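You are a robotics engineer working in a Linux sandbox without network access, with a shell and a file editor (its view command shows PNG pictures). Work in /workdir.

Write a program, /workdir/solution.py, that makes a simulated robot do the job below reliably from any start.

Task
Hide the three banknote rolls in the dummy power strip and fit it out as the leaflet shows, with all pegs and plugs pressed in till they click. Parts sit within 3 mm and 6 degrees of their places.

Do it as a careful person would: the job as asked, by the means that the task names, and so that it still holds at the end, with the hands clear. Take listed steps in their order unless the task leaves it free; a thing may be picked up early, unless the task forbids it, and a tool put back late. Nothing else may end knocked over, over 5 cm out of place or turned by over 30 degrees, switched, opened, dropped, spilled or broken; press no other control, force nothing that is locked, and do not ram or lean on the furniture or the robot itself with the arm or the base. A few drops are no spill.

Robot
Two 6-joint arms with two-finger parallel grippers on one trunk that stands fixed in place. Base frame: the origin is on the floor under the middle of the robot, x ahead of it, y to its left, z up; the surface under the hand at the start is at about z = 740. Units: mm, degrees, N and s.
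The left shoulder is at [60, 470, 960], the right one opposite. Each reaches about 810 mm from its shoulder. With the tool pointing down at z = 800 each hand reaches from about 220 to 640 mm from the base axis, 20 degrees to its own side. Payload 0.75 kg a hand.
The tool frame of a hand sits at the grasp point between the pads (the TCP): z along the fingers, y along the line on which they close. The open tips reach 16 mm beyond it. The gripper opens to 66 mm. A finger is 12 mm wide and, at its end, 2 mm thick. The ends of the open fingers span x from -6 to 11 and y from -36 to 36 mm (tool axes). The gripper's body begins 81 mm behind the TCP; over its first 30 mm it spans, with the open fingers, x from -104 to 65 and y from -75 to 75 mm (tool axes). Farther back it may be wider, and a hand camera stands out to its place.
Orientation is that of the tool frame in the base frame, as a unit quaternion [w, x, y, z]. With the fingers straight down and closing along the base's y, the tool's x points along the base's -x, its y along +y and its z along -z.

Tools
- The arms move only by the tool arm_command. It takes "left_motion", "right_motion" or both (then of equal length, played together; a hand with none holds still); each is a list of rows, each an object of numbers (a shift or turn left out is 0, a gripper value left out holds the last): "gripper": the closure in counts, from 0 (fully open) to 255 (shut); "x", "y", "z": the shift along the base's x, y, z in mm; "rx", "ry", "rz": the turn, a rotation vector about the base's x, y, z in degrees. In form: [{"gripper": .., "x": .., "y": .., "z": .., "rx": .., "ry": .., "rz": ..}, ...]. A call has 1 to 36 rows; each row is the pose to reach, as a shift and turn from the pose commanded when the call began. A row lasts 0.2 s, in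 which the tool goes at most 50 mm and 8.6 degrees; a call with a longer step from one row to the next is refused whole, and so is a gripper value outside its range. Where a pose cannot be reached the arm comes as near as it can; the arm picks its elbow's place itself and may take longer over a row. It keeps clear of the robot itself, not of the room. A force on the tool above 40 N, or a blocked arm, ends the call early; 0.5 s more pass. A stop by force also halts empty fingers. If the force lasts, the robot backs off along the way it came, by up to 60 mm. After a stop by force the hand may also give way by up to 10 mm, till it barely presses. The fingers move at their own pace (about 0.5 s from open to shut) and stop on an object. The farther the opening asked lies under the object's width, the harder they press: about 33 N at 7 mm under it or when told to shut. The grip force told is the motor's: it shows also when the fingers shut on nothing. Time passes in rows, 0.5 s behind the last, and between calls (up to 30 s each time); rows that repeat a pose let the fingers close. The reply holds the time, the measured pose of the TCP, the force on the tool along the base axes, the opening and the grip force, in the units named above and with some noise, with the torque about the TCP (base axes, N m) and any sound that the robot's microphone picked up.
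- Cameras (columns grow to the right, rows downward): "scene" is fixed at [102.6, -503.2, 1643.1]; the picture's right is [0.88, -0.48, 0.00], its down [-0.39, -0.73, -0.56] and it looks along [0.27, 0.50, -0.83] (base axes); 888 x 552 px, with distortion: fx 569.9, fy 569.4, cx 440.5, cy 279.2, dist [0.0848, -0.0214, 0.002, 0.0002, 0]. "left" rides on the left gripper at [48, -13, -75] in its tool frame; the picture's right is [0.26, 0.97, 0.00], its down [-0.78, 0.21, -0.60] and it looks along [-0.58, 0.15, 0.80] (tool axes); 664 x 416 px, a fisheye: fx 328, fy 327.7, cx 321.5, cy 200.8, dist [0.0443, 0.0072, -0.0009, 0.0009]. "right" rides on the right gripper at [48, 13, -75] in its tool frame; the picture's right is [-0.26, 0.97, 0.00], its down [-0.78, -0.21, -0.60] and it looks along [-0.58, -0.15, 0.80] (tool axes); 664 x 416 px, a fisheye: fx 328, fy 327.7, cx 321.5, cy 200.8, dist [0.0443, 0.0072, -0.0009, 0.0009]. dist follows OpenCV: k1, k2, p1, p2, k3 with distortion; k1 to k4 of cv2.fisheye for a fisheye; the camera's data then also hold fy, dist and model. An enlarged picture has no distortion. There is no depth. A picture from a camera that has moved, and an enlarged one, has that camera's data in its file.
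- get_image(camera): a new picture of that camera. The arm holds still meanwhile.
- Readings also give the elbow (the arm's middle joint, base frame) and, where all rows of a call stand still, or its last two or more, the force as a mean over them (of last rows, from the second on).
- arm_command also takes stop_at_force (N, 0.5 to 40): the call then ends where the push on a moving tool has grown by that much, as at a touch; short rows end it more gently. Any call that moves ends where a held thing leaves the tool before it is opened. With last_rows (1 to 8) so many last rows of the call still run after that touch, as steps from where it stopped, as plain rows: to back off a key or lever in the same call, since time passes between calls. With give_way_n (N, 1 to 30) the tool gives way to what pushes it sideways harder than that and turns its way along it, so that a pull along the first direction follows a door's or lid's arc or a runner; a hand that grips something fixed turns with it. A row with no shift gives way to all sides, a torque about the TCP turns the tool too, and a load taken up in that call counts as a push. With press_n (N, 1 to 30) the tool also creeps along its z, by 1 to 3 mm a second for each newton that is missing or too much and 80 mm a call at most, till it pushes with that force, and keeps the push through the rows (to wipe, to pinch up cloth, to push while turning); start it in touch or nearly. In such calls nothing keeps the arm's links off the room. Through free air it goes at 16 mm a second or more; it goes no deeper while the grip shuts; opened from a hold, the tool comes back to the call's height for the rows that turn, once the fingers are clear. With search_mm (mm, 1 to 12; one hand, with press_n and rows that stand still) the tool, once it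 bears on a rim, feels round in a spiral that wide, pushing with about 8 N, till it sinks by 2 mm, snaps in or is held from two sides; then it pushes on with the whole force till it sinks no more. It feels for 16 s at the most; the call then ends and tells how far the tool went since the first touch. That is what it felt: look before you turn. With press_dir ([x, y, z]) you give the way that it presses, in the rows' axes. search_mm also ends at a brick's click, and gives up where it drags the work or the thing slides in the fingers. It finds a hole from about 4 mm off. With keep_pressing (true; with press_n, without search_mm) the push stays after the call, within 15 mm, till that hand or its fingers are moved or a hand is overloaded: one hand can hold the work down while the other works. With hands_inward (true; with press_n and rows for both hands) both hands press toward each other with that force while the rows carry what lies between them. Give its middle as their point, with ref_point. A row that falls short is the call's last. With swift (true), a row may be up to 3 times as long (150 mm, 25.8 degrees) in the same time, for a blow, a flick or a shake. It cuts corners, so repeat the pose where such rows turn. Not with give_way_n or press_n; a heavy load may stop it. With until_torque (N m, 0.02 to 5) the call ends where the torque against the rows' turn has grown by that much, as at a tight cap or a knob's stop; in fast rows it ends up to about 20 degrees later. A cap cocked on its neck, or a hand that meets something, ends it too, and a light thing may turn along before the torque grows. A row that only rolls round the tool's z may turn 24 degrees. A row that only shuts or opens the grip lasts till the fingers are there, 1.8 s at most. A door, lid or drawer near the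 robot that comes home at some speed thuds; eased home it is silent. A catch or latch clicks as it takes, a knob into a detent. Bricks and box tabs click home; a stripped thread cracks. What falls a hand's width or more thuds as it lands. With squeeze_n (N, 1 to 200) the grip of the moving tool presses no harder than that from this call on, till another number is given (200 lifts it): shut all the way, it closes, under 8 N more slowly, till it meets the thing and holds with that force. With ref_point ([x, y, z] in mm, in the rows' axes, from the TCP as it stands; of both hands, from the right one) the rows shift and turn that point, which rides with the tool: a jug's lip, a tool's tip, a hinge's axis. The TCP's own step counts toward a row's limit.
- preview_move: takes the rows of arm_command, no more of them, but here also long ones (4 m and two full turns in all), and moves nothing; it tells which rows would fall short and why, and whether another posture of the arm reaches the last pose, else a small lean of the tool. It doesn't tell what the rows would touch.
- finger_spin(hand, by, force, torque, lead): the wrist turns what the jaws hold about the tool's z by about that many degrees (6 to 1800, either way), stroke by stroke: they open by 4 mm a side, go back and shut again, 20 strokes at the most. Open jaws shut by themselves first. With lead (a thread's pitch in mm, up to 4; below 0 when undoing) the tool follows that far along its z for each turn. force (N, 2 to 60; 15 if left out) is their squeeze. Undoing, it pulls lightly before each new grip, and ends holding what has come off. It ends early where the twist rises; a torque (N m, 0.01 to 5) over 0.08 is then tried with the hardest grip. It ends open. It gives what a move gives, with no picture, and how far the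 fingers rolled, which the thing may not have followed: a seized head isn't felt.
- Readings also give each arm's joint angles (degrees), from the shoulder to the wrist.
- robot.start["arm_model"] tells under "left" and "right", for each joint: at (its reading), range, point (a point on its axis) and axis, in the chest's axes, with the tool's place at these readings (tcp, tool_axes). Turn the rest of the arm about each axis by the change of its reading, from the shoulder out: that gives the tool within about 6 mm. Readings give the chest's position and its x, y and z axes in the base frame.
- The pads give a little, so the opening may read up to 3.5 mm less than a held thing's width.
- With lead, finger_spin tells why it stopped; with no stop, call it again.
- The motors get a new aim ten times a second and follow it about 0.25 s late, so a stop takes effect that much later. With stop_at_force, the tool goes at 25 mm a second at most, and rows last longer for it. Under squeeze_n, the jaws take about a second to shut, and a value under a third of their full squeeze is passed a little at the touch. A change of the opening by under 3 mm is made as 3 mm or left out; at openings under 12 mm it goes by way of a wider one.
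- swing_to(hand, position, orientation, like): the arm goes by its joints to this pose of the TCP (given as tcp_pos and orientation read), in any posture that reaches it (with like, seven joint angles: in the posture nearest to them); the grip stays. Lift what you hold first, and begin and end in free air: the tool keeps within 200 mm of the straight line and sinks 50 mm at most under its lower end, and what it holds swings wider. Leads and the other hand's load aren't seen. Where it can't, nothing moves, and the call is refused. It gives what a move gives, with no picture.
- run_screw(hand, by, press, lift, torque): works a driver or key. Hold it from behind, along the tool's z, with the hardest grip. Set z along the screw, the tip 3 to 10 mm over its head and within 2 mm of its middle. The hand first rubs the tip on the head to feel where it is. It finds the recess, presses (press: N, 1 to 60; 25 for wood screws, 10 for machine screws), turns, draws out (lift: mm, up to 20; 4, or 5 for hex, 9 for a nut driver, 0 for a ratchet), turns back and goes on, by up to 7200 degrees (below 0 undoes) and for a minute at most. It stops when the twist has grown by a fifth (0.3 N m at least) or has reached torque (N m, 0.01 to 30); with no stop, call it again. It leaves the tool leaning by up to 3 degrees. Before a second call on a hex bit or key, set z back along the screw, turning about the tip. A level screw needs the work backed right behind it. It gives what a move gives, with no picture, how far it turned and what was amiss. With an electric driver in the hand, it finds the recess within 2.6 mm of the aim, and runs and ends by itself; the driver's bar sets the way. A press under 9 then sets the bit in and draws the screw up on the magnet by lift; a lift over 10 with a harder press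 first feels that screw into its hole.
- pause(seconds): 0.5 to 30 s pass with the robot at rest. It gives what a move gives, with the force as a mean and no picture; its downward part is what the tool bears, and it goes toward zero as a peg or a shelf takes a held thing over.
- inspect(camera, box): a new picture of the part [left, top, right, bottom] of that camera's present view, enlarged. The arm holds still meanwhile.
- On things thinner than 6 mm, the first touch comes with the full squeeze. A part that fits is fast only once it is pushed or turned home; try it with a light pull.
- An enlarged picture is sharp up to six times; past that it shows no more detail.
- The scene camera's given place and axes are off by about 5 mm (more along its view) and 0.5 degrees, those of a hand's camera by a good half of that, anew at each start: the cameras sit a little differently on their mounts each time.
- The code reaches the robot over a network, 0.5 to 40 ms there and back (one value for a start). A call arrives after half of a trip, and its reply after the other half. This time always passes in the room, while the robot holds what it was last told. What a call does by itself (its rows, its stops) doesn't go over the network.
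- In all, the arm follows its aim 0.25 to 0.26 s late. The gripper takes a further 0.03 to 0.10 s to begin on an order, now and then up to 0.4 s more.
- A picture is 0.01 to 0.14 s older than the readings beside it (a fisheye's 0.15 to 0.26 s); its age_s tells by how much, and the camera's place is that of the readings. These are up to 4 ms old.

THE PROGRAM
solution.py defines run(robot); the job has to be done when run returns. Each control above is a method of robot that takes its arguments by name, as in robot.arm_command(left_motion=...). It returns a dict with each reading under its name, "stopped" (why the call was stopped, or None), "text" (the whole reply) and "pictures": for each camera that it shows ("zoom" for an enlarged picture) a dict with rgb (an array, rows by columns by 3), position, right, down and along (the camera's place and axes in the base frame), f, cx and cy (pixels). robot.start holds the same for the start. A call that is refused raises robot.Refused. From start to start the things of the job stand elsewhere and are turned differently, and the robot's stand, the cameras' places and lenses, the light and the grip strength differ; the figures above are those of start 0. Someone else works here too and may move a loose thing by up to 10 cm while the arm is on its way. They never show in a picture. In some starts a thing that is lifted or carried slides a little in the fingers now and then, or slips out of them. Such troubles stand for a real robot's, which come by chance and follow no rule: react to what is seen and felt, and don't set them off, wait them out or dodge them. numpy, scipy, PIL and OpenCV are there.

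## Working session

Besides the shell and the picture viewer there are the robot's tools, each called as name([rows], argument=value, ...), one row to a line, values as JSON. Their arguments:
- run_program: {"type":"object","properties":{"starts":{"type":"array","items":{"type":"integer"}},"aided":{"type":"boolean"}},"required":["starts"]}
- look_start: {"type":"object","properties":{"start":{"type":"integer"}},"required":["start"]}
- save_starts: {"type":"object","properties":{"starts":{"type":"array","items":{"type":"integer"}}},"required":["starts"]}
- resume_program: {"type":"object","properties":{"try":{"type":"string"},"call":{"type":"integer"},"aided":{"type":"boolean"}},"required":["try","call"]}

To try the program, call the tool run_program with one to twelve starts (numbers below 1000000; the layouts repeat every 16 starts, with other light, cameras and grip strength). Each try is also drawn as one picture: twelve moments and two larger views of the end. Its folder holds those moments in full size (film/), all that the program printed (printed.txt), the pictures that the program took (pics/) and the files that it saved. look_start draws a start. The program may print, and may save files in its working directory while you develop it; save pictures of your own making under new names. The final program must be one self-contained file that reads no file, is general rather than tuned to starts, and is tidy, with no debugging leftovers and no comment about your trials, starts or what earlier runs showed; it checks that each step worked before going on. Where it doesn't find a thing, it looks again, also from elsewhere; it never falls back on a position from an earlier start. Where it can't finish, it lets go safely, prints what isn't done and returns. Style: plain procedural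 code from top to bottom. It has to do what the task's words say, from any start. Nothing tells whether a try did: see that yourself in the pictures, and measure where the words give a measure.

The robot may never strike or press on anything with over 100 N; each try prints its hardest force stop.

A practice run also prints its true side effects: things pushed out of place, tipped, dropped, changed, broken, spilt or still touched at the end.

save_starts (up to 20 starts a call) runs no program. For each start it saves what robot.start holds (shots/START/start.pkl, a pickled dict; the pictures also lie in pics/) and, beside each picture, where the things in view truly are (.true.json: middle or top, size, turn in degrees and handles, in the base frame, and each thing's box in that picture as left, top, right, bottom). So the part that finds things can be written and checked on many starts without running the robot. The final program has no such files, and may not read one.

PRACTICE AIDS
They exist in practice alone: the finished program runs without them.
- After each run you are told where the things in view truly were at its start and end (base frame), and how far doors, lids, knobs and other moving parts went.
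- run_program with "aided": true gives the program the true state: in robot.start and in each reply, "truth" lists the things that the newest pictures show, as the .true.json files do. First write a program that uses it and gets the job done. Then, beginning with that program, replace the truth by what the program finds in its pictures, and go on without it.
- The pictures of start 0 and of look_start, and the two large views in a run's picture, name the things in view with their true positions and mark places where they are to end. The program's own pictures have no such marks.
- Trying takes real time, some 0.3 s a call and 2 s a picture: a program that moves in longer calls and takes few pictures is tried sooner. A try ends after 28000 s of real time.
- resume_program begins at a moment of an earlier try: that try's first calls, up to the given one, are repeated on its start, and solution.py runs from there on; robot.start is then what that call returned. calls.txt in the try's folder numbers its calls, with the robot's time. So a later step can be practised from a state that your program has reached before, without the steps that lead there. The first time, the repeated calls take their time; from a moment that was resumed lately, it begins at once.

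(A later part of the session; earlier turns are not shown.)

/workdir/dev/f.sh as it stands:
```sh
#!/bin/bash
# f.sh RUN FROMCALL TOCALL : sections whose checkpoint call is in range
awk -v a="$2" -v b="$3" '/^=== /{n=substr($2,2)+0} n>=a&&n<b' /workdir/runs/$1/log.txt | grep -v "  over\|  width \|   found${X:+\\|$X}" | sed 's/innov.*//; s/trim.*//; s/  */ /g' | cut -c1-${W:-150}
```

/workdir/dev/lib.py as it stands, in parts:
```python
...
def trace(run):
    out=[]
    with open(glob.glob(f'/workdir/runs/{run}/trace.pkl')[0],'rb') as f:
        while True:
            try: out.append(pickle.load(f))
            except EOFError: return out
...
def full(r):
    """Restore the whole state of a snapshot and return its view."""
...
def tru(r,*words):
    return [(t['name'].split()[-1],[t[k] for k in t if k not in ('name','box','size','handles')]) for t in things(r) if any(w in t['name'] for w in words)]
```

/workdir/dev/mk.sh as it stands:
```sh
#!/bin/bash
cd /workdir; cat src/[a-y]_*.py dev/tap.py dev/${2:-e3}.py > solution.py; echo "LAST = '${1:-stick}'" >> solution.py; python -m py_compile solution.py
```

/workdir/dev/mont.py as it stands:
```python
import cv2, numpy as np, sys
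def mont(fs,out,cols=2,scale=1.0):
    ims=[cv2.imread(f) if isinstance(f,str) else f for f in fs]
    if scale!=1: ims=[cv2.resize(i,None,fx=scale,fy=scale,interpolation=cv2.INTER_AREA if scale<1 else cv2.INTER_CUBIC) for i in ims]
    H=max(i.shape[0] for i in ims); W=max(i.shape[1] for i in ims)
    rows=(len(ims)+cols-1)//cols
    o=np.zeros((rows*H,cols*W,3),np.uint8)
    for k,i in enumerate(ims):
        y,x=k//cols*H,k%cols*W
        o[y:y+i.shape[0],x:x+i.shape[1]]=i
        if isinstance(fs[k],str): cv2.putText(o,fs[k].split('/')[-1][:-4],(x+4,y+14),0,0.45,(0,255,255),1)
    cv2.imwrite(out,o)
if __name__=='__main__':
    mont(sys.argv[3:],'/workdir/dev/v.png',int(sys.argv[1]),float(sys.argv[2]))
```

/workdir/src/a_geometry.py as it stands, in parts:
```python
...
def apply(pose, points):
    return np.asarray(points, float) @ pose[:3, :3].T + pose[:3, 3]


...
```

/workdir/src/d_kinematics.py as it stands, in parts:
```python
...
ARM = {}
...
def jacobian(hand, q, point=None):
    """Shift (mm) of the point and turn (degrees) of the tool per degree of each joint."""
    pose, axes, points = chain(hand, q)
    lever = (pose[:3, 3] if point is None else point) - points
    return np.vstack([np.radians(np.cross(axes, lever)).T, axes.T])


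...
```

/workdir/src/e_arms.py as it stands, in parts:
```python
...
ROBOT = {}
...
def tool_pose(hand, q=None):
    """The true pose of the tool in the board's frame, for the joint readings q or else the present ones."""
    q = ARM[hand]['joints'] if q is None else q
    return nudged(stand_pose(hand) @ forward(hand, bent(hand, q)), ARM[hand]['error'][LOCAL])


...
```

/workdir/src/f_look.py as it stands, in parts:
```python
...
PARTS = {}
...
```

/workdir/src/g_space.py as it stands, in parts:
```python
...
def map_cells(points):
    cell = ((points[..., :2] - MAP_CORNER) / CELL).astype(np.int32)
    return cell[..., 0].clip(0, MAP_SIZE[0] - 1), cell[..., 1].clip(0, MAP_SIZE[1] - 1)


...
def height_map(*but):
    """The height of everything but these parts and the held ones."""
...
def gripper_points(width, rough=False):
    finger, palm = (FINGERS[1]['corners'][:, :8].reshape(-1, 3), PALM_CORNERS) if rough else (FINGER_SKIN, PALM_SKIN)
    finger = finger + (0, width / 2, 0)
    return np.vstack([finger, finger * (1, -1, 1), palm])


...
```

```bash
cd /workdir; cat src/g_*.py; cat dev/tap.py dev/e9.py
```

```text
# ---------------------------------------------------------------- free space

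CELL = 2.0
MAP_CORNER = np.array([-800.0, -760.0])
MAP_SIZE = (620, 740)


def map_cells(points):
    cell = ((points[..., :2] - MAP_CORNER) / CELL).astype(np.int32)
    return cell[..., 0].clip(0, MAP_SIZE[0] - 1), cell[..., 1].clip(0, MAP_SIZE[1] - 1)


def draw_heights(heights, bodies):
    for corners, planes in zip(*solids_of(bodies)):
        cell = np.stack(map_cells(corners), 1)
        low, high = cell.min(0), cell.max(0) + 1
        mask = cv2.fillConvexPoly(np.zeros(high - low, np.uint8), cv2.convexHull(np.ascontiguousarray((cell - low)[:, ::-1])), 1)
        x, y = (MAP_CORNER[k] + CELL * (np.arange(low[k], high[k]) + 0.5) for k in (0, 1))
        top = np.full(mask.shape, corners[:, 2].max())
        for a, b, c, d in planes[planes[:, 2] > 0.3]:
            top = np.minimum(top, -(a * x[:, None] + b * y + d) / c)
        patch = heights[low[0]:high[0], low[1]:high[1]]
        patch[:] = np.where(mask > 0, np.maximum(patch, top), patch)
    return heights


def height_map(*but):
    """The height of everything but these parts and the held ones."""
    if 'heights' not in ROBOT:
        room = [BOARD, (LEAFLET, ROBOT['leaflet']), (STAND, ROBOT['stand']), (WALL, frame())]
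        ROBOT['heights'] = draw_heights(np.full(MAP_SIZE, TABLE, np.float32), room)
    bodies = [body(part) for part in placed_parts(*but)]
    return draw_heights(ROBOT['heights'].copy(), bodies) if bodies else ROBOT['heights'].copy()


def widened(heights, mm):
    size = 2 * int(round(mm / CELL)) + 1
    return cv2.dilate(heights, cv2.getStructuringElement(cv2.MORPH_ELLIPSE, (size, size)))


def skin(shape, pitch, margin=0.0):
    """Points on the surface of a shape whose solids have eight corners each, blown up by the margin."""
    points = []
    for corners in shape['corners'][:, :8]:
        corners = (corners + margin * np.sign(corners - corners.mean(0))).reshape(2, 2, 2, 3)
        counts = [2 + int(length(np.diff(corners, axis=k)).max() / pitch) for k in range(3)]
        shares = grid(*[np.linspace(0, 1, count) for count in counts])
        weights = np.stack([1 - shares, shares], -1)[np.any(shares % 1 == 0, 1)]
        points.append(np.einsum('ni,nj,nk,ijkl->nl', weights[:, 0], weights[:, 1], weights[:, 2], corners))
    return np.vstack(points)


FINGER_SKIN = np.vstack([skin({'corners': FINGERS[1]['corners'][:1]}, 5.5), skin({'corners': FINGERS[1]['corners'][1:]}, 14, 1.5)])
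PALM_SKIN = np.vstack([skin(PALM, 30, 4), skin(LENS, 24, 3)])
PALM_CORNERS = np.vstack([skin(PALM, 200, 4), skin(LENS, 200, 3)])


def gripper_points(width, rough=False):
    finger, palm = (FINGERS[1]['corners'][:, :8].reshape(-1, 3), PALM_CORNERS) if rough else (FINGER_SKIN, PALM_SKIN)
    finger = finger + (0, width / 2, 0)
    return np.vstack([finger, finger * (1, -1, 1), palm])


def headroom(heights, poses, points):
    """For each pose, the least height of the points above the map."""
    moved = points.astype(np.float32) @ np.swapaxes(poses[..., :3, :3], -1, -2).astype(np.float32)
    moved += poses[..., None, :3, 3].astype(np.float32)
    return np.min(moved[..., 2] - heights[map_cells(moved)], -1)


def strain(hand, poses, slack=0):
    """How awkward each tool pose is for the arm; infinite where a joint passes its bounds by more than the slack."""
    q = backward(hand, inverse(stand_pose(hand)) @ poses)
    margins = np.stack([q[..., 0] + 45, 95 - q[..., 0], q[..., 1] + 30, 69.5 - q[..., 1], 168 - q[..., 2], 165 - np.abs(q[..., 3]),
                        q[..., 4] - 14, 120 - q[..., 4], 165 - np.abs(q[..., 5]), 1.2 * (q[..., 2] - 33)], -1)
    cost = np.sum(np.square(np.clip(1 - margins / 25, 0, 1)), -1) * 0.4 + np.abs(q[..., 3]) / 600 + np.abs(q[..., 5]) / 900
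    return np.where((margins.min(-1) > -slack) & (q[..., 1] < 70.3), cost + np.maximum(0, q[..., 1] - 67.5) / 2, np.inf)


def hand_points(hand):
    """Points of the gripper and of what it holds, in the tool's frame."""
    arm = ARM[hand]
    held = [] if arm['load'] is None else [apply(arm['grip'], np.vstack([arm['load']['points'], arm['load']['shape']['faces'][:, :3]]))]
    return np.vstack([gripper_points(arm['width'])] + held)


def raised(hand, pose, height):
    """Joint angles for the pose lifted by the height, drawn in toward the shoulder where the reach ends."""
    pose = shift(0, 0, height) @ pose
    for _ in range(int(height / 6)):
        if joints_for(hand, pose)[2] > 42:
            break
        pose = shift(3 * unit((apply(stand_pose(hand), ARM[hand]['shoulder']) - pose[:3, 3]) * (1, 1, 0))) @ pose
    return joints_for(hand, pose)


def route(hand, goal):
    """Joint waypoints to the goal, as low as the things on the way allow."""
    heights, points, start = widened(height_map(), 8), hand_points(hand), tool_pose(hand)
    best = None
    for level, homeward in itertools.product((0, 45, 70, 100, 140, 190, 250), (0, 0.4)):
        path = [raised(hand, pose, max(0, level - pose[2, 3])) for pose in (start, goal)]
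        path.insert(1, (1 - homeward) * np.mean(path, 0) + homeward * HOME)
        count = 3 + int(length(path[2] - path[0]) / 5)
        poses = np.array([tool_pose(hand, q) for a, b in zip(path, path[1:]) for q in np.linspace(a, b, count)])
        away = np.minimum(length(poses[:, :2, 3] - start[:2, 3]), length(poses[:, :2, 3] - goal[:2, 3]))
        slack = np.min(headroom(heights, poses, points) - np.minimum(22, 4 + away / 2))
        if best is None or slack > best[0]:
            best = slack, level, path
        if slack > 0:
            break
    _, level, path = best
    rise, fall = ([raised(hand, pose, height) for height in np.arange(0, level - pose[2, 3], 25)] for pose in (start, goal))
    return rise[1:] + path + fall[::-1]


def travel(hand, goal, **options):
    follow({hand: route(hand, goal)}, **options)


HOME = np.array([25.0, -15, 100, 0, 85, 0])


def park(hand):
    if length(ARM[hand]['joints'] - HOME) > 5:
        travel(hand, tool_pose(hand, HOME))


def other_hand(hand):
    return HANDS[1 - HANDS.index(hand)]


def viewpoint(hand, point, gap, direction=EZ):
    """A free pose from which the hand's camera looks at the point from about that direction, and its cost."""
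    poses = np.array([shift(point) @ turn(EZ, yaw) @ turn(EY, -tilt) @ DOWNWARD
                      for yaw in range(0, 360, 20) for tilt in range(-50, 51, 10)])
    poses = np.concatenate([poses @ shift(5, 0, -gap - more) for more in (0, 40, 90, 150)])
    cameras = poses[:, :3, :3] @ ARM[hand]['camera'][:3, 3] + poses[:, :3, 3]
    costs = strain(hand, poses) + 4 * (1 - unit(cameras - point) @ direction) + length(cameras - point) / 150
    costs[headroom(widened(height_map(), 14), poses, gripper_points(66)) < 25] = np.inf
    return costs.min(), hand, poses[np.argmin(costs)]


import pickle, copy, glob, os, time
OUT = open('log.txt', 'w')
CALLS = [0]


class Counted:
    def __init__(self, robot):
        self.robot, self.start, self.Refused = robot, robot.start, robot.Refused

    def __getattr__(self, name):
        def call(**kw):
            CALLS[0] += 1
            reply = getattr(self.robot, name)(**kw)
            if name != 'get_image':
                extra = [l for l in reply['text'].split('\n') if any(w in l.lower() for w in ('sound', 'click', 'thud', 'short', 'heard', 'press', 'search', 'gave', 'sank'))]
                if extra or reply['stopped']: say('      #%d' % CALLS[0], name, reply['stopped'], extra)
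            elif 'truth' in reply:
                TRUTH[:] = [reply['truth']]
            return reply
        return call


TRUTH = []


def say(*a):
    with np.printoptions(suppress=True, precision=2, linewidth=250):
        print(*[str(round(float(x), 2) if isinstance(x, (float, np.floating)) else x).replace('array', '').replace('\n', '') for x in a], file=OUT, flush=True)


def packed(view):
    d = {k: v for k, v in view.items() if k not in ('rgb', 'distances', 'screens', 'gains', 'shown')}
    d['png'] = cv2.imencode('.png', view['rgb'].astype(np.uint8))[1]
    return d


def state():
    arms = {h: {k: (v['name'] if k == 'load' and v is not None else copy.deepcopy(v)) for k, v in ARM[h].items()} for h in HANDS}
    parts = {n: {k: copy.deepcopy(p.get(k)) for k in ('pose', 'doubt', 'seated', 'last', 'setbacks', 'pressed', 'clicked')} for n, p in PARTS.items()}
    return dict(arms=arms, parts=parts, robot={k: copy.deepcopy(ROBOT[k]) for k in ROBOT if k not in ('api', 'heights', 'work')}, call=CALLS[0])


def snapshot(tag, view=None, **more):
    with open('trace.pkl', 'ab') as f:
        pickle.dump(dict(state(), tag=tag, view=None if view is None else packed(view), truth=TRUTH[0] if TRUTH else None, **more), f)


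def checkpoint(tag):
    reply = ROBOT['api'].pause(seconds=0.5); take_readings(reply)
    say('=== #%d' % CALLS[0], tag, 'clock', ROBOT['clock'], 'cpu', time.process_time())
    key = '_'.join('%d' % round(x / 2) for h in HANDS for x in reply[h + '_tcp_pos'])
    os.makedirs('states', exist_ok=True)
    pickle.dump(dict(state(), where=np.r_[reply['left_tcp_pos'], reply['right_tcp_pos']]), open('states/%d.pkl' % CALLS[0], 'wb'))


def restore(robot):
    S = robot.start; where = np.r_[S['left_tcp_pos'], S['right_tcp_pos']]
    k = os.getcwd().split('start')[-1].split('_')[0]
    found = [pickle.load(open(f, 'rb')) for f in glob.glob('/workdir/runs/*_start%s*/states/*.pkl' % k)]
    st = min(found, key=lambda s: length(s['where'] - where) + abs(s['robot']['clock'] - S['clock']))
    say('restored', st['call'], length(st['where'] - where), st['robot']['clock'] - S['clock'])
    PARTS.update(new_parts()); ROBOT.update(dict(work=None), **st['robot'], api=robot); CALLS[0] = st['call']
    for n, p in st['parts'].items(): PARTS[n].update({k: v for k, v in p.items() if v is not None or k != 'clicked'})
    for h, a in st['arms'].items(): ARM[h] = dict(a, load=PARTS.get(a['load']))


_look_from = look_from
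NOW = ['']


def look_from(hand, pose):
    view = _look_from(hand, pose)
    snapshot('at', view, hand=hand, name='at ' + NOW[0])
    return view


_run = run


def run(robot):
    robot = Counted(robot)
    if LAST == 'resume':
        restore(robot)
        ROBOT.setdefault('setbacks', 0)
        globals()['begin'] = lambda robot: True
        globals()['survey'], keep = (lambda: globals().update(survey=keep)), survey
    _run(robot)
    say('UNDONE', [n for n, p in PARTS.items() if not p['seated']], 'setbacks', ROBOT['setbacks'])
    checkpoint('end')
```

```bash
cd /workdir/dev; python - <<'EOF'
import glob,os,cv2
from mont import mont
fs=sorted((int(os.path.basename(f).split('_')[0]),f) for f in glob.glob('/workdir/runs/040_start114/pics/*.png'))
print([k for k,f in fs if 500<k<900][:60])
ims=[]
for k,f in fs:
    if 522<=k<=545 and 'right' in f:
        im=cv2.imread(f); cv2.putText(im,os.path.basename(f)[:-4],(3,14),0,.5,(0,255,255),1); ims.append(im)
print(len(ims)); mont(ims[:9],'v.png',3,1)
EOF
```

```text
[501, 505, 506, 520, 521, 524, 527, 529, 531, 537, 545, 547, 552, 561, 563, 568, 576, 578, 584, 590, 592, 597, 605, 608, 613, 621, 623, 628, 636, 639, 644, 652, 654, 657, 665, 667, 673, 679, 681, 686, 688, 697, 701, 706, 714, 717, 721, 723, 736, 750, 753, 756, 759, 762, 764, 766, 768, 771, 773, 775]
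5
```

View /workdir/dev/v.png

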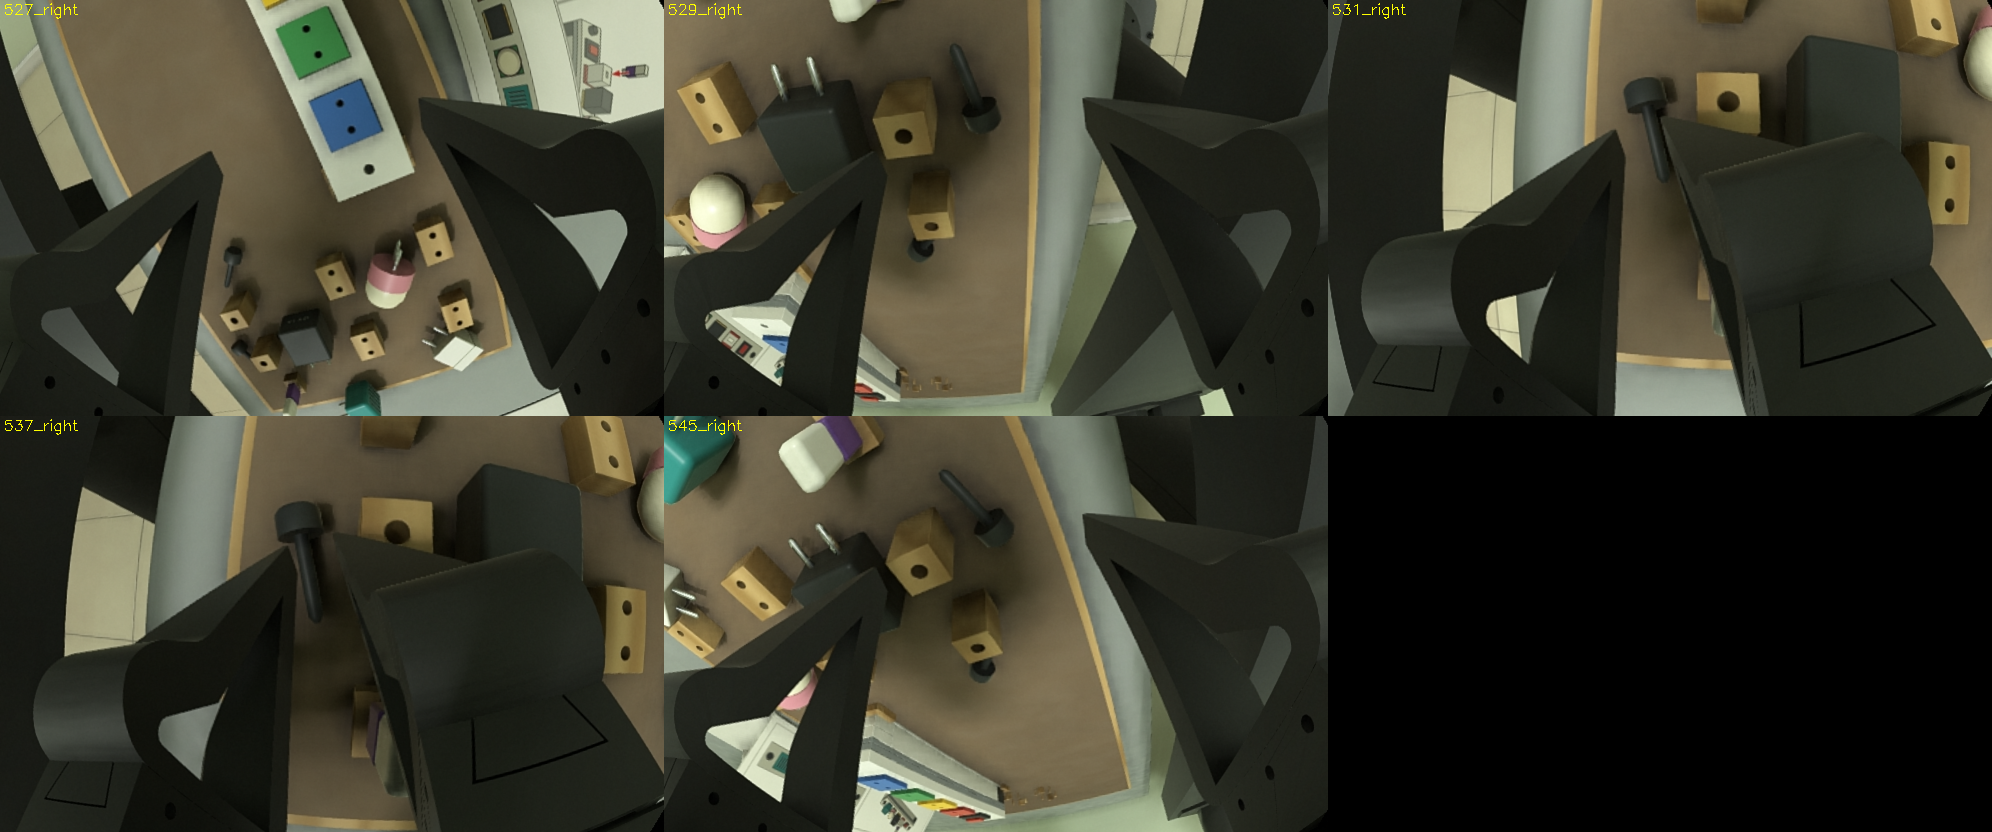

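View /workdir/runs/040_start114/film/07_969s.png

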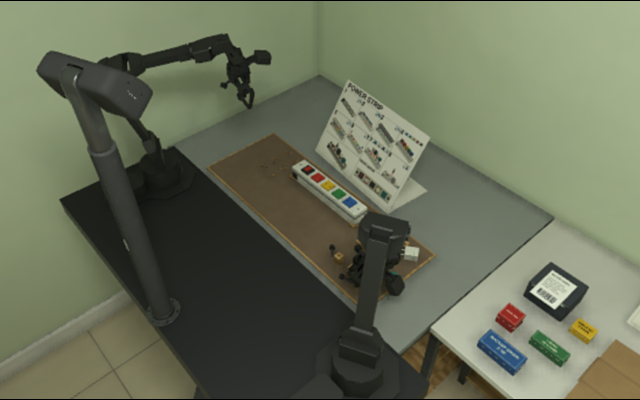

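```bash
cd /workdir; dev/mk.sh x e9 && tail -3 solution.py; cat dev/lib.py | sed -n 12,80p
```

```text
    say('UNDONE', [n for n, p in PARTS.items() if not p['seated']], 'setbacks', ROBOT['setbacks'])
    checkpoint('end')
LAST = 'x'
    im=cv2.resize(im,None,fx=scale,fy=scale,interpolation=cv2.INTER_CUBIC)
    if bodies:
      e=visible_edges(view,bodies,others)
      for u,ol in zip((project(view,e[:,:3])-o+.5)*scale-.5,e[:,7]):
        cv2.circle(im,(int(u[0]*16),int(u[1]*16)),14,(255,0,255) if ol else (0,255,255),-1,cv2.LINE_AA,4)
    return im
def crop(view,bodies,point,mm,size=360,others=[],gamma=1):
    u=project(view,np.array(point,float)); r=max(8,int(mm*pixels_per_mm(view,np.array(point,float)))); H,W=view['rgb'].shape[:2]
    u=np.clip(u,0,[W-1,H-1])
    return draw(view,bodies,others,size/(2*r),[u[0]-r,u[1]-r,u[0]+r,u[1]+r],gamma)
def shot(s):
    S=pickle.load(open(f'/workdir/shots/{s}/start.pkl','rb')); T=json.load(open(glob.glob(f'/workdir/shots/{s}/pics/*scene.true.json')[0]))['things']
    return S,T
from mont import mont
def trace(run):
    out=[]
    with open(glob.glob(f'/workdir/runs/{run}/trace.pkl')[0],'rb') as f:
        while True:
            try: out.append(pickle.load(f))
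            except EOFError: return out
def unpack(r):
    for h in HANDS: ARM[h]=dict(r['arms'][h],load=None)
    ROBOT.update(r['robot']); ROBOT.pop('heights',None)
    v=dict(r['view']); v['rgb']=cv2.imdecode(v.pop('png'),1).astype(np.float32); v['screens']=robot_bodies(r.get('hand') or 'scene')
    return v
def full(r):
    """Restore the whole state of a snapshot and return its view."""
    if not PARTS: PARTS.update(new_parts())
    for n,p in r['parts'].items(): PARTS[n].update(p)
    for h in HANDS: ARM[h]=dict(r['arms'][h],load=PARTS.get(r['arms'][h]['load']))
    ROBOT.update(r['robot']); ROBOT.pop('heights',None)
    if r['view'] is None: return None
    v=dict(r['view']); v['rgb']=cv2.imdecode(v.pop('png'),1).astype(np.float32); v['screens']=robot_bodies(v['camera'])
    return v
def overlay(r,scale=1,box=None,gamma=.75):
    v=full(r); im=draw(v,screens_for(),[],scale,box,gamma)
    cv2.putText(im,'#%d %s %s %s'%(r['call'],r['tag'],r.get('name',''),v['camera']),(4,14),0,.5,(0,255,0),1); return im
def things(r):
    T=r['truth']; return (T['things'] if isinstance(T,dict) else T) or []
def tru(r,*words):
    return [(t['name'].split()[-1],[t[k] for k in t if k not in ('name','box','size','handles')]) for t in things(r) if any(w in t['name'] for w in words)]
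```

run_program(starts=[114], aided=true)

```text
start 114: the program ran to its end; ended at 2232 s after 1272 calls; force stops 18, the hardest at 48 N; side effects: none; picture: runs/041_start114/film.png
truly, at the start (base frame, mm): blue banknote roll middle [518.0, 345.0, 759.0], turned 0.0 degrees; blue banknote roll middle [458.0, 345.0, 759.0], turned 0.0 degrees; blue banknote roll middle [398.0, 345.0, 759.0], turned 0.0 degrees; socket deck middle [385.0, 100.0, 756.0], turned -90.0 degrees; switch insert middle [287.0, 316.0, 762.0], turned -23.0 degrees; red socket insert middle [356.0, 505.0, 760.0], turned -85.0 degrees; yellow socket insert middle [547.0, 433.0, 760.0], turned 1.0 degrees; green socket insert middle [299.0, 423.0, 760.0], turned 151.0 degrees; blue socket insert middle [483.0, 496.0, 760.0], turned 155.0 degrees; face frame middle [293.0, 100.0, 754.0], turned -90.0 degrees; locking peg middle [320.0, -100.0, 757.0], turned -136.0 degrees; locking peg middle [276.0, -208.0, 757.0], turned -75.0 degrees; phone charger middle [492.0, -264.0, 761.0], turned 36.0 degrees; mains adaptor middle [357.0, -204.0, 764.0], turned 177.0 degrees; night light middle [463.0, -154.0, 768.0], turned -125.0 degrees; mosquito repeller middle [367.0, -312.0, 768.0], turned -87.0 degrees
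truly, at the end (base frame, mm): socket deck middle [479.0, 99.0, 782.0], turned -90.0 degrees; switch insert middle [479.0, 208.0, 797.0], turned -90.0 degrees; red socket insert middle [479.0, 153.0, 795.0], turned -90.0 degrees; yellow socket insert middle [479.0, 100.0, 795.0], turned -90.0 degrees; green socket insert middle [479.0, 45.0, 795.0], turned -90.0 degrees; blue socket insert middle [478.0, -9.0, 795.0], turned -91.0 degrees; face frame middle [479.0, 99.0, 796.0], turned -90.0 degrees; locking peg middle [479.0, -48.0, 791.0], turned -82.0 degrees; locking peg middle [479.0, 248.0, 792.0], turned 100.0 degrees; phone charger middle [479.0, 153.0, 818.0], turned 90.0 degrees; mains adaptor middle [479.0, 100.0, 822.0], turned 90.0 degrees; night light middle [479.0, 45.0, 819.0], turned -90.0 degrees; mosquito repeller middle [478.0, -10.0, 812.0], turned -91.0 degrees; usb lamp middle [479.0, 153.0, 866.0], turned -91.0 degrees; dummy power strip middle [479.0, 100.0, 763.0], turned -90.0 degrees; brown parts board middle [404.0, 100.0, 761.0], turned -90.0 degrees
red socket: it slipped out of the fingers
red socket: it slid in the fingers
left peg: stopped in row 6 (right hand): the force on the tool passed its limit at 40 N (the readings are from after the stop); the commanded pose is now the measured one
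left peg: stopped in row 6 (right hand): the force on the tool passed its limit at 40 N (the readings are from after the stop); the commanded pose is now the measured one
left peg: stopped in row 6 (right hand): the force on the tool passed its limit at 40 N (the readings are from after the stop); the commanded pose is now the measured one
left peg: stopped in row 6 (right hand): the force on the tool passed its limit at 40 N (the readings are from after the stop); the commanded pose is now the measured one
left peg: stopped in row 6 (right hand): the force on the tool passed its limit at 41 N (the readings are from after the stop); the commanded pose is now the measured one
left peg: stopped in row 5 (right hand): the force on the tool passed its limit at 40 N (the readings are from after the stop); the commanded pose is now the measured one
left peg: stopped in row 6 (right hand): the force on the tool passed its limit at 40 N (the readings are from after the stop); the commanded pose is now the measured one
left peg: stopped in row 5 (right hand): the force on the tool passed its limit at 40 N (the readings are from after the stop); the commanded pose is now the measured one
left peg: stopped in row 6 (right hand): the force on the tool passed its limit at 40 N (the readings are from after the stop); the commanded pose is now the measured one
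charger: it slid in the fingers
The rolls are hidden and the power strip is fitted out.
```

```bash
cd /workdir/dev; grep -n "^===" ../runs/041_start114/log.txt | cut -c1-70; W=170 ./f.sh 041_start114 520 720 | head -90
```

```text
20:=== #43 roll 1 clock 124.5 cpu 24.87
46:=== #79 roll 2 clock 178.7 cpu 27.32
72:=== #112 roll 3 clock 225.1 cpu 29.87
100:=== #153 deck clock 302.3 cpu 42.98
140:=== #209 red socket clock 393.2 cpu 52.59
191:=== #287 switch clock 509.1 cpu 59.46
219:=== #327 yellow socket clock 563.5 cpu 62.13
247:=== #367 green socket clock 619.5 cpu 64.97
276:=== #408 blue socket clock 677.3 cpu 67.76
310:=== #452 frame clock 747.6 cpu 71.02
352:=== #511 left peg clock 838.2 cpu 74.43
435:=== #649 right peg clock 1130.4 cpu 114.68
504:=== #769 left peg clock 1382.6 cpu 140.28
585:=== #883 charger clock 1606.6 cpu 173.61
648:=== #974 adaptor clock 1742.2 cpu 180.5
716:=== #1069 night light clock 1885.9 cpu 186.74
752:=== #1121 repeller clock 1977.6 cpu 192.59
801:=== #1187 stick clock 2081.6 cpu 196.37
860:=== #1272 end clock 2231.9 cpu 205.65
=== #649 right peg clock 1130.4 cpu 114.68
right peg 0 1130.4
 close right peg 0.93 0.99
 off seat [-152.7 -41.4 -44.97 -68.05 58.62 -1.14] 0
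 plan 3.05 8 18 [('right', ([ 0., 0., -1.]))] [-151.56 -189.65 9.07]
 there right peg 0.99 0.9
 there right peg 0.99 0.98
 miss 0.25 [([ 0.03, 0.13, -0.16, 0.47, -0.34, 0.26])]
 widths [16.4] 18
 grip right 1.0 1.0 [ 0.32 0.06 0.35 -0.01 -0.11 0.51]
 place False 8 0.0
 grip right 0.99 0.99 [ 0.03 -0.03 -0.04 -0. 0.01 -0.07]
 grip right 1.0 1.0 [ 0.03 -0. -0.01 -0. 0.07 -0.02]
 grip right 0.99 0.99 [ 0.02 -0.02 0.03 -0.01 0.06 0.02]
right peg 1 1180.8
 close right peg 0.92 0.99
 off seat [-189.25 3.85 -45.04 44.82 78.08 0.24] 0
 plan 1.54 8 18 [('right', ([-0.56, 0.32, -0.77]))] [-188.12 -144.4 9. ]
 there right peg 0.96 0.99
 there right peg 0.98 0.94
 miss 0.51 [([ 0.49, -0. , -0.63, 0.08, 0.14, -0.03])]
 widths [16.4] 18
 grip right 0.93 0.93 [-0.46 -0.08 -0.43 0.22 -0.96 0.24]
 place True 8 0.09
 grip right 0.92 0.92 [ 0. -0.01 -0.04 0.04 0.13 0.06]
 grip right 0.44 0.98 [-1.96 0.14 1.19 -0.26 1.99 -0.31]
 grip right 0.97 0.97 [-0.01 0.05 0.04 -0.15 -0.01 -0.19]
 settle 0 [[0.09 0.2 1.17]] [-0.21 -0.22]
 grip right 0.97 0.97 [-0.01 0. 0.01 -0.01 -0.03 -0.01]
 push 4 -0.0 before: read [-11.8 -9.63 9.82] off [ 1.17 0.79 17.44] [ 2.43 -0.64 0.02]
 push 8 -0.0 before: read [-2.67 -2.67 0.25] off [ 1.21 0.57 16.74] [-0.11 -0.01 -0.24]
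 push 12 -0.0 before: read [13.17 9.18 4.91] off [ 0.63 -0.93 14.93] [ 0.12 -0.42 0.17]
 push 15 -0.0 before: read [-6.61 -5.43 16.2 ] off [ 0.61 -1.13 13.41] [ 0.01 0.05 -0.21]
 push 18 -0.0 before: read [-6.58 -5.54 19.47] off [ 0.62 -1.12 12.87] [-0.09 -0.08 0.03]
 push 20 -0.0 before: read [-0.27 -1.91 22.04] off [ 0.39 -1. 12.36] [-0.13 -0.19 0.07]
 push 21 -1.5 before: read [-1.16 -2.1 21.75] off [-0.4 -1.85 7.28] [-0.41 0.08 0.07]
 #726 arm_command None ['heard: snap']
 push 22 1.5 before: read [ 9.24 7.79 21.16] off [-0.02 -2.41 0.15] [-0.56 -0.23 -0.22]
 there right peg 0.94 0.84
 off seat [-0.38 -0.12 -1.15 0.08 -0.1 0. ] 1
 check right peg 0.97 0.96
```

```bash
cd /workdir/dev; W=190 ./f.sh 041_start114 511 512 | head -60; W=150 ./f.sh 041_start114 769 770 | grep "plan\|miss\|SET\|widths\|place\|left peg"; cat t21.py
```

```text
=== #511 left peg clock 838.2 cpu 74.43
left peg 0 838.2
 close left peg 0.98 0.99
 off seat [-203.73 -443.67 -44.97 -88.35 -18.49 2.92] 0
 plan 5.89 0 6 [('right', ([-0.13, 0.55, -0.82]))] [-202.52 -295.71 9.22]
 there left peg 0.97 0.95
 #520 arm_command stopped in row 3 (right hand): the force on the tool passed its limit at 46 N (the readings are from after the stop); the commanded pose is now the measured one []
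 there left peg 0.97 0.97
 #525 arm_command stopped in row 6 (right hand): the force on the tool passed its limit at 40 N (the readings are from after the stop); the commanded pose is now the measured one []
 SETBACK stopped in row 6 (right hand): the force on the tool passed its limit at 40 N (the readings are from after the stop); the commanded pose is now the measured one
left peg 1 873.2
 close left peg 0.94 0.99
 off seat [-203.94 -443.69 -45.08 -88.19 -18.45 2.87] 0
 plan 6.18 0 6 [('right', ([-0.13, 0.56, -0.82]))] [-202.73 -295.74 9.11]
 there left peg 0.97 0.92
 #536 arm_command stopped in row 3 (right hand): the force on the tool passed its limit at 44 N (the readings are from after the stop); the commanded pose is now the measured one []
 there left peg 0.97 0.97
 #541 arm_command stopped in row 6 (right hand): the force on the tool passed its limit at 40 N (the readings are from after the stop); the commanded pose is now the measured one []
 SETBACK stopped in row 6 (right hand): the force on the tool passed its limit at 40 N (the readings are from after the stop); the commanded pose is now the measured one
left peg 2 908.4
 close left peg 0.98 0.99
 off seat [-203.73 -443.45 -45.15 -88.11 -18.48 2.91] 0
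 plan 6.66 0 6 [('right', ([-0.14, 0.56, -0.82]))] [-202.52 -295.5 9.04]
 there left peg 0.97 0.93
 #551 arm_command stopped in row 3 (right hand): the force on the tool passed its limit at 42 N (the readings are from after the stop); the commanded pose is now the measured one []
 there left peg 0.97 0.97
 #556 arm_command stopped in row 6 (right hand): the force on the tool passed its limit at 40 N (the readings are from after the stop); the commanded pose is now the measured one []
 SETBACK stopped in row 6 (right hand): the force on the tool passed its limit at 40 N (the readings are from after the stop); the commanded pose is now the measured one
left peg 3 941.3
 close left peg 0.97 0.99
 off seat [-203.72 -443.29 -45.06 -87.91 -18.49 2.96] 0
 plan 5.96 0 6 [('right', ([-0.14, 0.56, -0.82]))] [-202.51 -295.34 9.13]
 there left peg 0.97 0.94
 #566 arm_command stopped in row 3 (right hand): the force on the tool passed its limit at 40 N (the readings are from after the stop); the commanded pose is now the measured one []
 there left peg 0.97 0.94
 #571 arm_command stopped in row 6 (right hand): the force on the tool passed its limit at 40 N (the readings are from after the stop); the commanded pose is now the measured one []
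 SETBACK stopped in row 6 (right hand): the force on the tool passed its limit at 40 N (the readings are from after the stop); the commanded pose is now the measured one
left peg 4 973.0
 close left peg 0.95 0.99
 off seat [-203.79 -443.27 -44.93 -87.95 -18.56 3.02] 0
 plan 6.36 0 6 [('right', ([-0.14, 0.56, -0.82]))] [-202.57 -295.32 9.27]
 there left peg 0.97 0.92
 #581 arm_command stopped in row 2 (right hand): the force on the tool passed its limit at 42 N (the readings are from after the stop); the commanded pose is now the measured one []
 there left peg 0.97 0.97
 #586 arm_command stopped in row 6 (right hand): the force on the tool passed its limit at 41 N (the readings are from after the stop); the commanded pose is now the measured one []
 SETBACK stopped in row 6 (right hand): the force on the tool passed its limit at 41 N (the readings are from after the stop); the commanded pose is now the measured one
left peg 5 1004.4
 close left peg 0.86 1.0
 off seat [-203.92 -443.12 -45.19 -88.18 -18.6 3.02] 0
 plan 6.44 0 6 [('right', ([-0.14, 0.56, -0.82]))] [-202.71 -295.17 9. ]
 there left peg 0.97 0.91
 there left peg 0.97 0.95
 #598 arm_command stopped in row 3 (right hand): the force on the tool passed its limit at 48 N (the readings are from after the stop); the commanded pose is now the measured one []
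 #599 arm_command stopped in row 5 (right hand): the force on the tool passed its limit at 40 N (the readings are from after the stop); the commanded pose is now the measured one []
 SETBACK stopped in row 5 (right hand): the force on the tool passed its limit at 40 N (the readings are from after the stop); the commanded pose is now the measured one
left peg 6 1031.8
 close left peg 0.92 0.41
 close left peg 0.94 0.99
 off seat [-204.02 -443.34 -45.02 -88.16 -18.43 2.86] 0
 plan 7.2 0 6 [('right', ([-0.13, 0.56, -0.82]))] [-202.81 -295.38 9.17]
=== #769 left peg clock 1382.6 cpu 140.28
left peg 0 1382.6
 close left peg 0.82 0.99
 plan 5.98 0 6 [('right', ([ 0.08, 0.37, -0.93]))] [-203.08 -294.49 9. ]
 there left peg 0.99 0.91
 there left peg 1.0 0.91
 miss 0.83 [([ 0.39, 0.09, -2.12, 0.23, 0.04, 0.04])]
 widths [4.5] 6
 place False 8 0.0
left peg 1 1443.0
 close left peg 0.99 0.98
 plan 3.33 8 18 [('left', ([ 0.12, -0.22, -0.97]))] [-122.7 -167.58 9.05]
 there left peg 0.99 0.93
 there left peg 0.99 0.98
 miss 0.55 [([ 0.17, 0.56, -0.01, -0.29, -0.31, 0.32])]
 widths [16.4] 18
 place False 8 0.0
left peg 2 1510.0
 close left peg 0.94 1.0
 plan 2.07 8 18 [('left', ([ 0.49, 0.01, -0.87]))] [-92.72 -20.75 9.45]
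 there left peg 0.99 0.64
 there left peg 0.97 0.93
 miss 0.6 [([ 0.07, 0.51, -1.02, -0.22, -0.41, -0.06])]
 widths [16.4] 18
 place True 8 0.33
 there left peg 0.86 1.01
 check left peg 0.86 0.83
from lib import *
T=trace(sys.argv[1]); a,b=int(sys.argv[2]),int(sys.argv[3])
ims=[]
for r in T:
    if a<=r['call']<=b and r['view'] is not None:
        print(r['call'],r['tag'],tru(r,sys.argv[4])); ims.append(overlay(r))
mont(ims[:9],'v.png',3,0.8)
```

```bash
cd /workdir/dev; export OMP_NUM_THREADS=1; cat > t25.py <<'EOF'
from lib import *
def say(*a): pass
T=trace('041_start114')
for r in T:
    if (511<=r['call']<=600 or 769<=r['call']<=790) and r['tag']=='watch':
        v=full(r); h='right'; a=ARM[h]; part=PARTS['left peg']
        tp=tool_pose(h); H=height_map(part); pts=gripper_points(a['width']); m=apply(tp,pts); d=m[:,2]-H[map_cells(m)]; k=np.argmin(d)
        J=jacobian(h,a['joints'])
        print(r['call'],'q',a['joints'],'F',a['wrench'][:3],'tool',tp[:3,3],'room',round(d[k],1),pts[k],m[k])
print(PARTS['stick']['pose'], tru(r,'lamp','peg','adaptor'))
print(ROBOT['stand'])
EOF
python t25.py; cat /workdir/src/d_*.py
```

```text
516 q [ 28.79  14.93 135.73  61.48  37.09  51.02] F [2.94 2.57 5.42] tool [-193.84 -327.18   60.16] room 19.9 [-23.5  10.5 -38.5] [-173.73 -364.72   78.37]
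521 q [ 28.89  19.27 136.73  73.51  35.48  34.91] F [ 0.52  8.95 39.33] tool [-192.08 -320.01   42.03] room -2.8 [-2.5  11.63 11.67] [-181.53 -311.85   32.04]
532 q [ 28.72  15.27 135.6   61.92  37.35  50.75] F [2.79 1.86 5.23] tool [-193.91 -326.43   59.72] room 19.1 [-23.5  10.5 -38.5] [-173.73 -364.06   77.64]
537 q [ 29.08  19.28 136.87  74.51  35.07  34.01] F [ 1.    7.9  37.94] tool [-192.49 -319.85   41.05] room -3.8 [-2.5  11.63 11.67] [-181.89 -311.76   31.06]
547 q [ 28.59  14.92 135.71  61.2   37.15  51.42] F [2.98 2.12 5.56] tool [-193.21 -328.03   60.79] room 20.6 [-23.5    9.95 -38.5 ] [-173.67 -365.69   79.06]
552 q [ 28.69  19.12 137.37  74.51  35.04  34.1 ] F [-0.34  6.88 39.1 ] tool [-192.83 -322.06   41.16] room -0.1 [-23.5    9.95 -38.5 ] [-173.66 -360.4    58.35]
562 q [ 28.88  14.76 136.06  62.2   36.96  50.72] F [3.04 2.04 5.79] tool [-195.18 -326.83   60.79] room 43.9 [-23.5    9.95 -38.5 ] [-175.82 -364.69   78.82]
567 q [ 28.69  19.14 137.61  77.01  35.03  30.92] F [-1.31  6.88 39.19] tool [-191.57 -320.05   42.4 ] room -2.2 [-2.5  11.28 11.67] [-181.08 -311.91   32.73]
577 q [ 29.12  14.42 135.88  61.34  36.86  51.74] F [2.84 2.   5.78] tool [-194.65 -326.19   62.23] room 22.0 [-23.5  10.3 -38.5] [-174.94 -363.84   80.52]
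582 q [ 28.58  19.2  137.25  75.75  35.58  32.41] F [-4.5 -0.8  3.8] tool [-191.89 -319.95   42.75] room -1.9 [-2.5  11.48 11.67] [-181.35 -311.75   32.96]
592 q [ 28.86  15.09 136.06  62.19  36.77  50.63] F [11.09  6.24 -8.69] tool [-195.62 -327.21   58.73] room 41.9 [-23.5  10.3 -38.5] [-175.88 -364.93   76.85]
597 q [ 28.87  19.38 137.08  74.88  34.75  33.22] F [ 4.64 10.63 31.73] tool [-192.24 -320.36   40.76] room -0.3 [-23.5  10.3 -38.5] [-172.55 -358.46   58.14]
774 q [ 41.81   8.05 140.31  42.44  17.19  76.55] F [ 2.39 -0.19  4.9 ] tool [-204.14 -327.04   60.13] room 43.4 [-0.8  -9.15 16.  ] [-211.33 -323.94   43.42]
776 q [ 41.39  13.41 139.66  54.33  14.69  63.13] F [-7.53 -6.01  6.17] tool [-200.73 -324.96   37.4 ] room 20.7 [-0.8  -9.15 16.  ] [-208.01 -321.93   20.72]
[[   1.      0.05   -0.   -169.97]
 [  -0.05    1.     -0.   -365.1 ]
 [   0.      0.      1.     13.24]
 [   0.      0.      0.      1.  ]] [('peg', [[479.0, -48.0, 791.0], -82.0, 0, [768.0, 813.0]]), ('peg', [[479.0, 248.0, 792.0], 100.0, 0, [770.0, 815.0]]), ('adaptor', [[479.0, 100.0, 822.0], 90.0, 1, [788.0, 855.0]])]
[[   1.      0.      0.   -470.53]
 [  -0.      1.     -0.   -101.21]
 [  -0.      0.      1.   -746.39]
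 [   0.      0.      0.      1.  ]]


# ---------------------------------------------------------------- arm kinematics

HANDS = ('left', 'right')
SIDE = {'left': 1, 'right': -1}
ARM = {}
DOWNWARD = frame(np.diag([-1.0, 1, -1]))


def learn_links(hand, reading):
    model = reading['arm_model'][hand]
    points, angles = np.array(model['point']), model['at']
    upper = points[3] - points[1]
    ARM[hand] = {'shoulder': points[1] + np.round(reading['chest position']),
                 'upper': length(upper), 'fore': length(points[5] - points[3]),
                 'tool': length(model['tcp'] - points[5]),
                 'crook': np.degrees(np.arctan2(np.hypot(*upper[:2]), upper[2])) - angles[1]}


def spin(axis, degrees):
    """Rotation matrices about a coordinate axis (0, 1 or 2) for an array of angles."""
    c, s = np.cos(np.radians(degrees)), np.sin(np.radians(degrees))
    i, j = (axis + 1) % 3, (axis + 2) % 3
    rot = np.zeros(np.shape(degrees) + (3, 3))
    rot[..., axis, axis], rot[..., i, i], rot[..., j, j], rot[..., j, i], rot[..., i, j] = 1, c, c, s, -s
    return rot


def chain(hand, q):
    """Tool pose, joint axes and a point on each axis, for the joint angles q."""
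    arm, side = ARM[hand], SIDE[hand]
    waist = spin(2, -side * q[0])
    elbow = arm['shoulder'] + arm['upper'] * (waist @ spin(1, q[1] + arm['crook']))[:, 2]
    fore = waist @ spin(1, q[1] + q[2] - 90)
    wrist = elbow + arm['fore'] * fore[:, 0]
    rolled = fore @ spin(0, -side * q[3])
    tool = rolled @ spin(1, q[4]) @ spin(0, -side * q[5]) @ spin(1, 90)
    axes = [-side * EZ, waist[:, 1], waist[:, 1], -side * fore[:, 0], rolled[:, 1], -side * tool[:, 2]]
    points = [arm['shoulder'], arm['shoulder'], elbow, wrist, wrist, wrist]
    return frame(tool, wrist + arm['tool'] * tool[:, 2]), np.array(axes), np.array(points)


def forward(hand, q):
    return chain(hand, q)[0]


def jacobian(hand, q, point=None):
    """Shift (mm) of the point and turn (degrees) of the tool per degree of each joint."""
    pose, axes, points = chain(hand, q)
    lever = (pose[:3, 3] if point is None else point) - points
    return np.vstack([np.radians(np.cross(axes, lever)).T, axes.T])


def backward(hand, poses):
    """Joint angles (elbow up, wrist bent downward) for an array of tool poses."""
    arm, side = ARM[hand], SIDE[hand]
    wrist = poses[..., :3, 3] - arm['tool'] * poses[..., :3, 2] - arm['shoulder']
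    level, span = np.hypot(wrist[..., 0], wrist[..., 1]), length(wrist)
    a, b = arm['upper'], arm['fore']
    bend = np.degrees(np.arccos(np.clip((span ** 2 - a * a - b * b) / (2 * a * b), -1, 1)))
    lift = np.degrees(np.arccos(np.clip((span ** 2 + a * a - b * b) / (2 * a * span), -1, 1)))
    azimuth = np.degrees(np.arctan2(wrist[..., 1], wrist[..., 0]))
    shoulder = np.degrees(np.arctan2(level, wrist[..., 2])) - lift - arm['crook']
    elbow = bend + arm['crook']
    fore = spin(2, azimuth) @ spin(1, shoulder + elbow - 90)
    rest = np.swapaxes(fore, -1, -2) @ poses[..., :3, :3] @ spin(1, -90)
    pitch = np.degrees(np.arccos(np.clip(rest[..., 0, 0], -1, 1)))
    roll_a = np.degrees(np.arctan2(rest[..., 1, 0], -rest[..., 2, 0]))
    roll_b = np.degrees(np.arctan2(rest[..., 0, 1], rest[..., 0, 2]))
    return np.stack([-side * azimuth, shoulder, elbow, -side * roll_a, pitch, -side * roll_b], -1)


def read_pose(hand, reading):
    w, x, y, z = reading[hand + '_orientation']
    return frame(Rotation.from_quat([x, y, z, w]).as_matrix(), reading[hand + '_tcp_pos'])


def read_joints(hand, reading):
    """The joint readings, sharpened with the finer reading of the tool's place."""
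    q = np.delete(reading[hand + '_joint angles'], 2)
    weights = np.array([0.5, 0.5, 0.5, 1, 1, 1])
    slope = jacobian(hand, q) * weights[:, None]
    miss = step_between(forward(hand, q), read_pose(hand, reading)) * weights
    return q + np.linalg.solve(slope.T @ slope + np.eye(6), slope.T @ miss)
```

```bash
cd /workdir; grep -n "gripper_points\|FINGER_SKIN\|PALM_SKIN\|PALM_CORNERS\|rough\|drawn_back" src/*.py | cut -c1-190; cat dev/ed.py
```

```text
src/e_arms.py:181:    """Take each hand through its joint waypoints, in free air."""
src/g_space.py:55:FINGER_SKIN = np.vstack([skin({'corners': FINGERS[1]['corners'][:1]}, 5.5), skin({'corners': FINGERS[1]['corners'][1:]}, 14, 1.5)])
src/g_space.py:56:PALM_SKIN = np.vstack([skin(PALM, 30, 4), skin(LENS, 24, 3)])
src/g_space.py:57:PALM_CORNERS = np.vstack([skin(PALM, 200, 4), skin(LENS, 200, 3)])
src/g_space.py:60:def gripper_points(width, rough=False):
src/g_space.py:61:    finger, palm = (FINGERS[1]['corners'][:, :8].reshape(-1, 3), PALM_CORNERS) if rough else (FINGER_SKIN, PALM_SKIN)
src/g_space.py:86:    return np.vstack([gripper_points(arm['width'])] + held)
src/g_space.py:142:    costs[headroom(widened(height_map(), 14), poses, gripper_points(66)) < 25] = np.inf
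src/h_find.py:120:def rough_poses(part, view, spot, screens, count):
src/h_find.py:232:        rough = best_of(part, some[:1], guesses, screens, [spread(10, 10, 0.5, 0.3, 0.3, 3)])
src/h_find.py:233:        results.append(best_of(part, some, [rough['pose']], screens))
src/h_find.py:242:                results.append(best_of(part, some, rough_poses(part, some[0], spot, screens, 6), screens))
src/h_find.py:297:    poses = poses[headroom(widened(height_map(), 14), poses, gripper_points(66, True)) > 30]
src/h_find.py:382:    guesses += rough_poses(part, view, spot, screens, 6)
src/i_plan.py:22:            points = apply(grasp @ shift(-PINCH), gripper_points(width + 3))
src/i_plan.py:39:def tool_costs(hand, tools, widths, maps, rough=False, drop=0.0, slack=0):
src/i_plan.py:48:        points, chosen = gripper_points(width + 4, rough), np.isfinite(costs) & (widths == width)
src/j_handle.py:11:def drawn_back(tool, gap):
src/j_handle.py:21:    """Take the hands to their goals through free air."""
src/j_handle.py:57:        return {hand: drawn_back(part['pose'] @ grasp, gap) for hand, grasp in grasps.items()}
src/j_handle.py:157:    straight({hand: drawn_back(tool_pose(hand), 35) for hand in hands}, pace=0.4)
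src/k_job.py:59:        straight({hand: drawn_back(tool_pose(hand), 30) for hand in low}, pace=0.5)
def sub(f,a,b,n=1):
    f='/workdir/'+f; s=open(f).read(); assert a in s,(f,a); open(f,'w').write(s.replace(a,b) if n==0 else s.replace(a,b,n))
def cut(f,a,b,new):
    f='/workdir/'+f; s=open(f).read(); i=s.index(a); j=s.index(b,i) if b else len(s); open(f,'w').write(s[:i]+new+s[j:])
```

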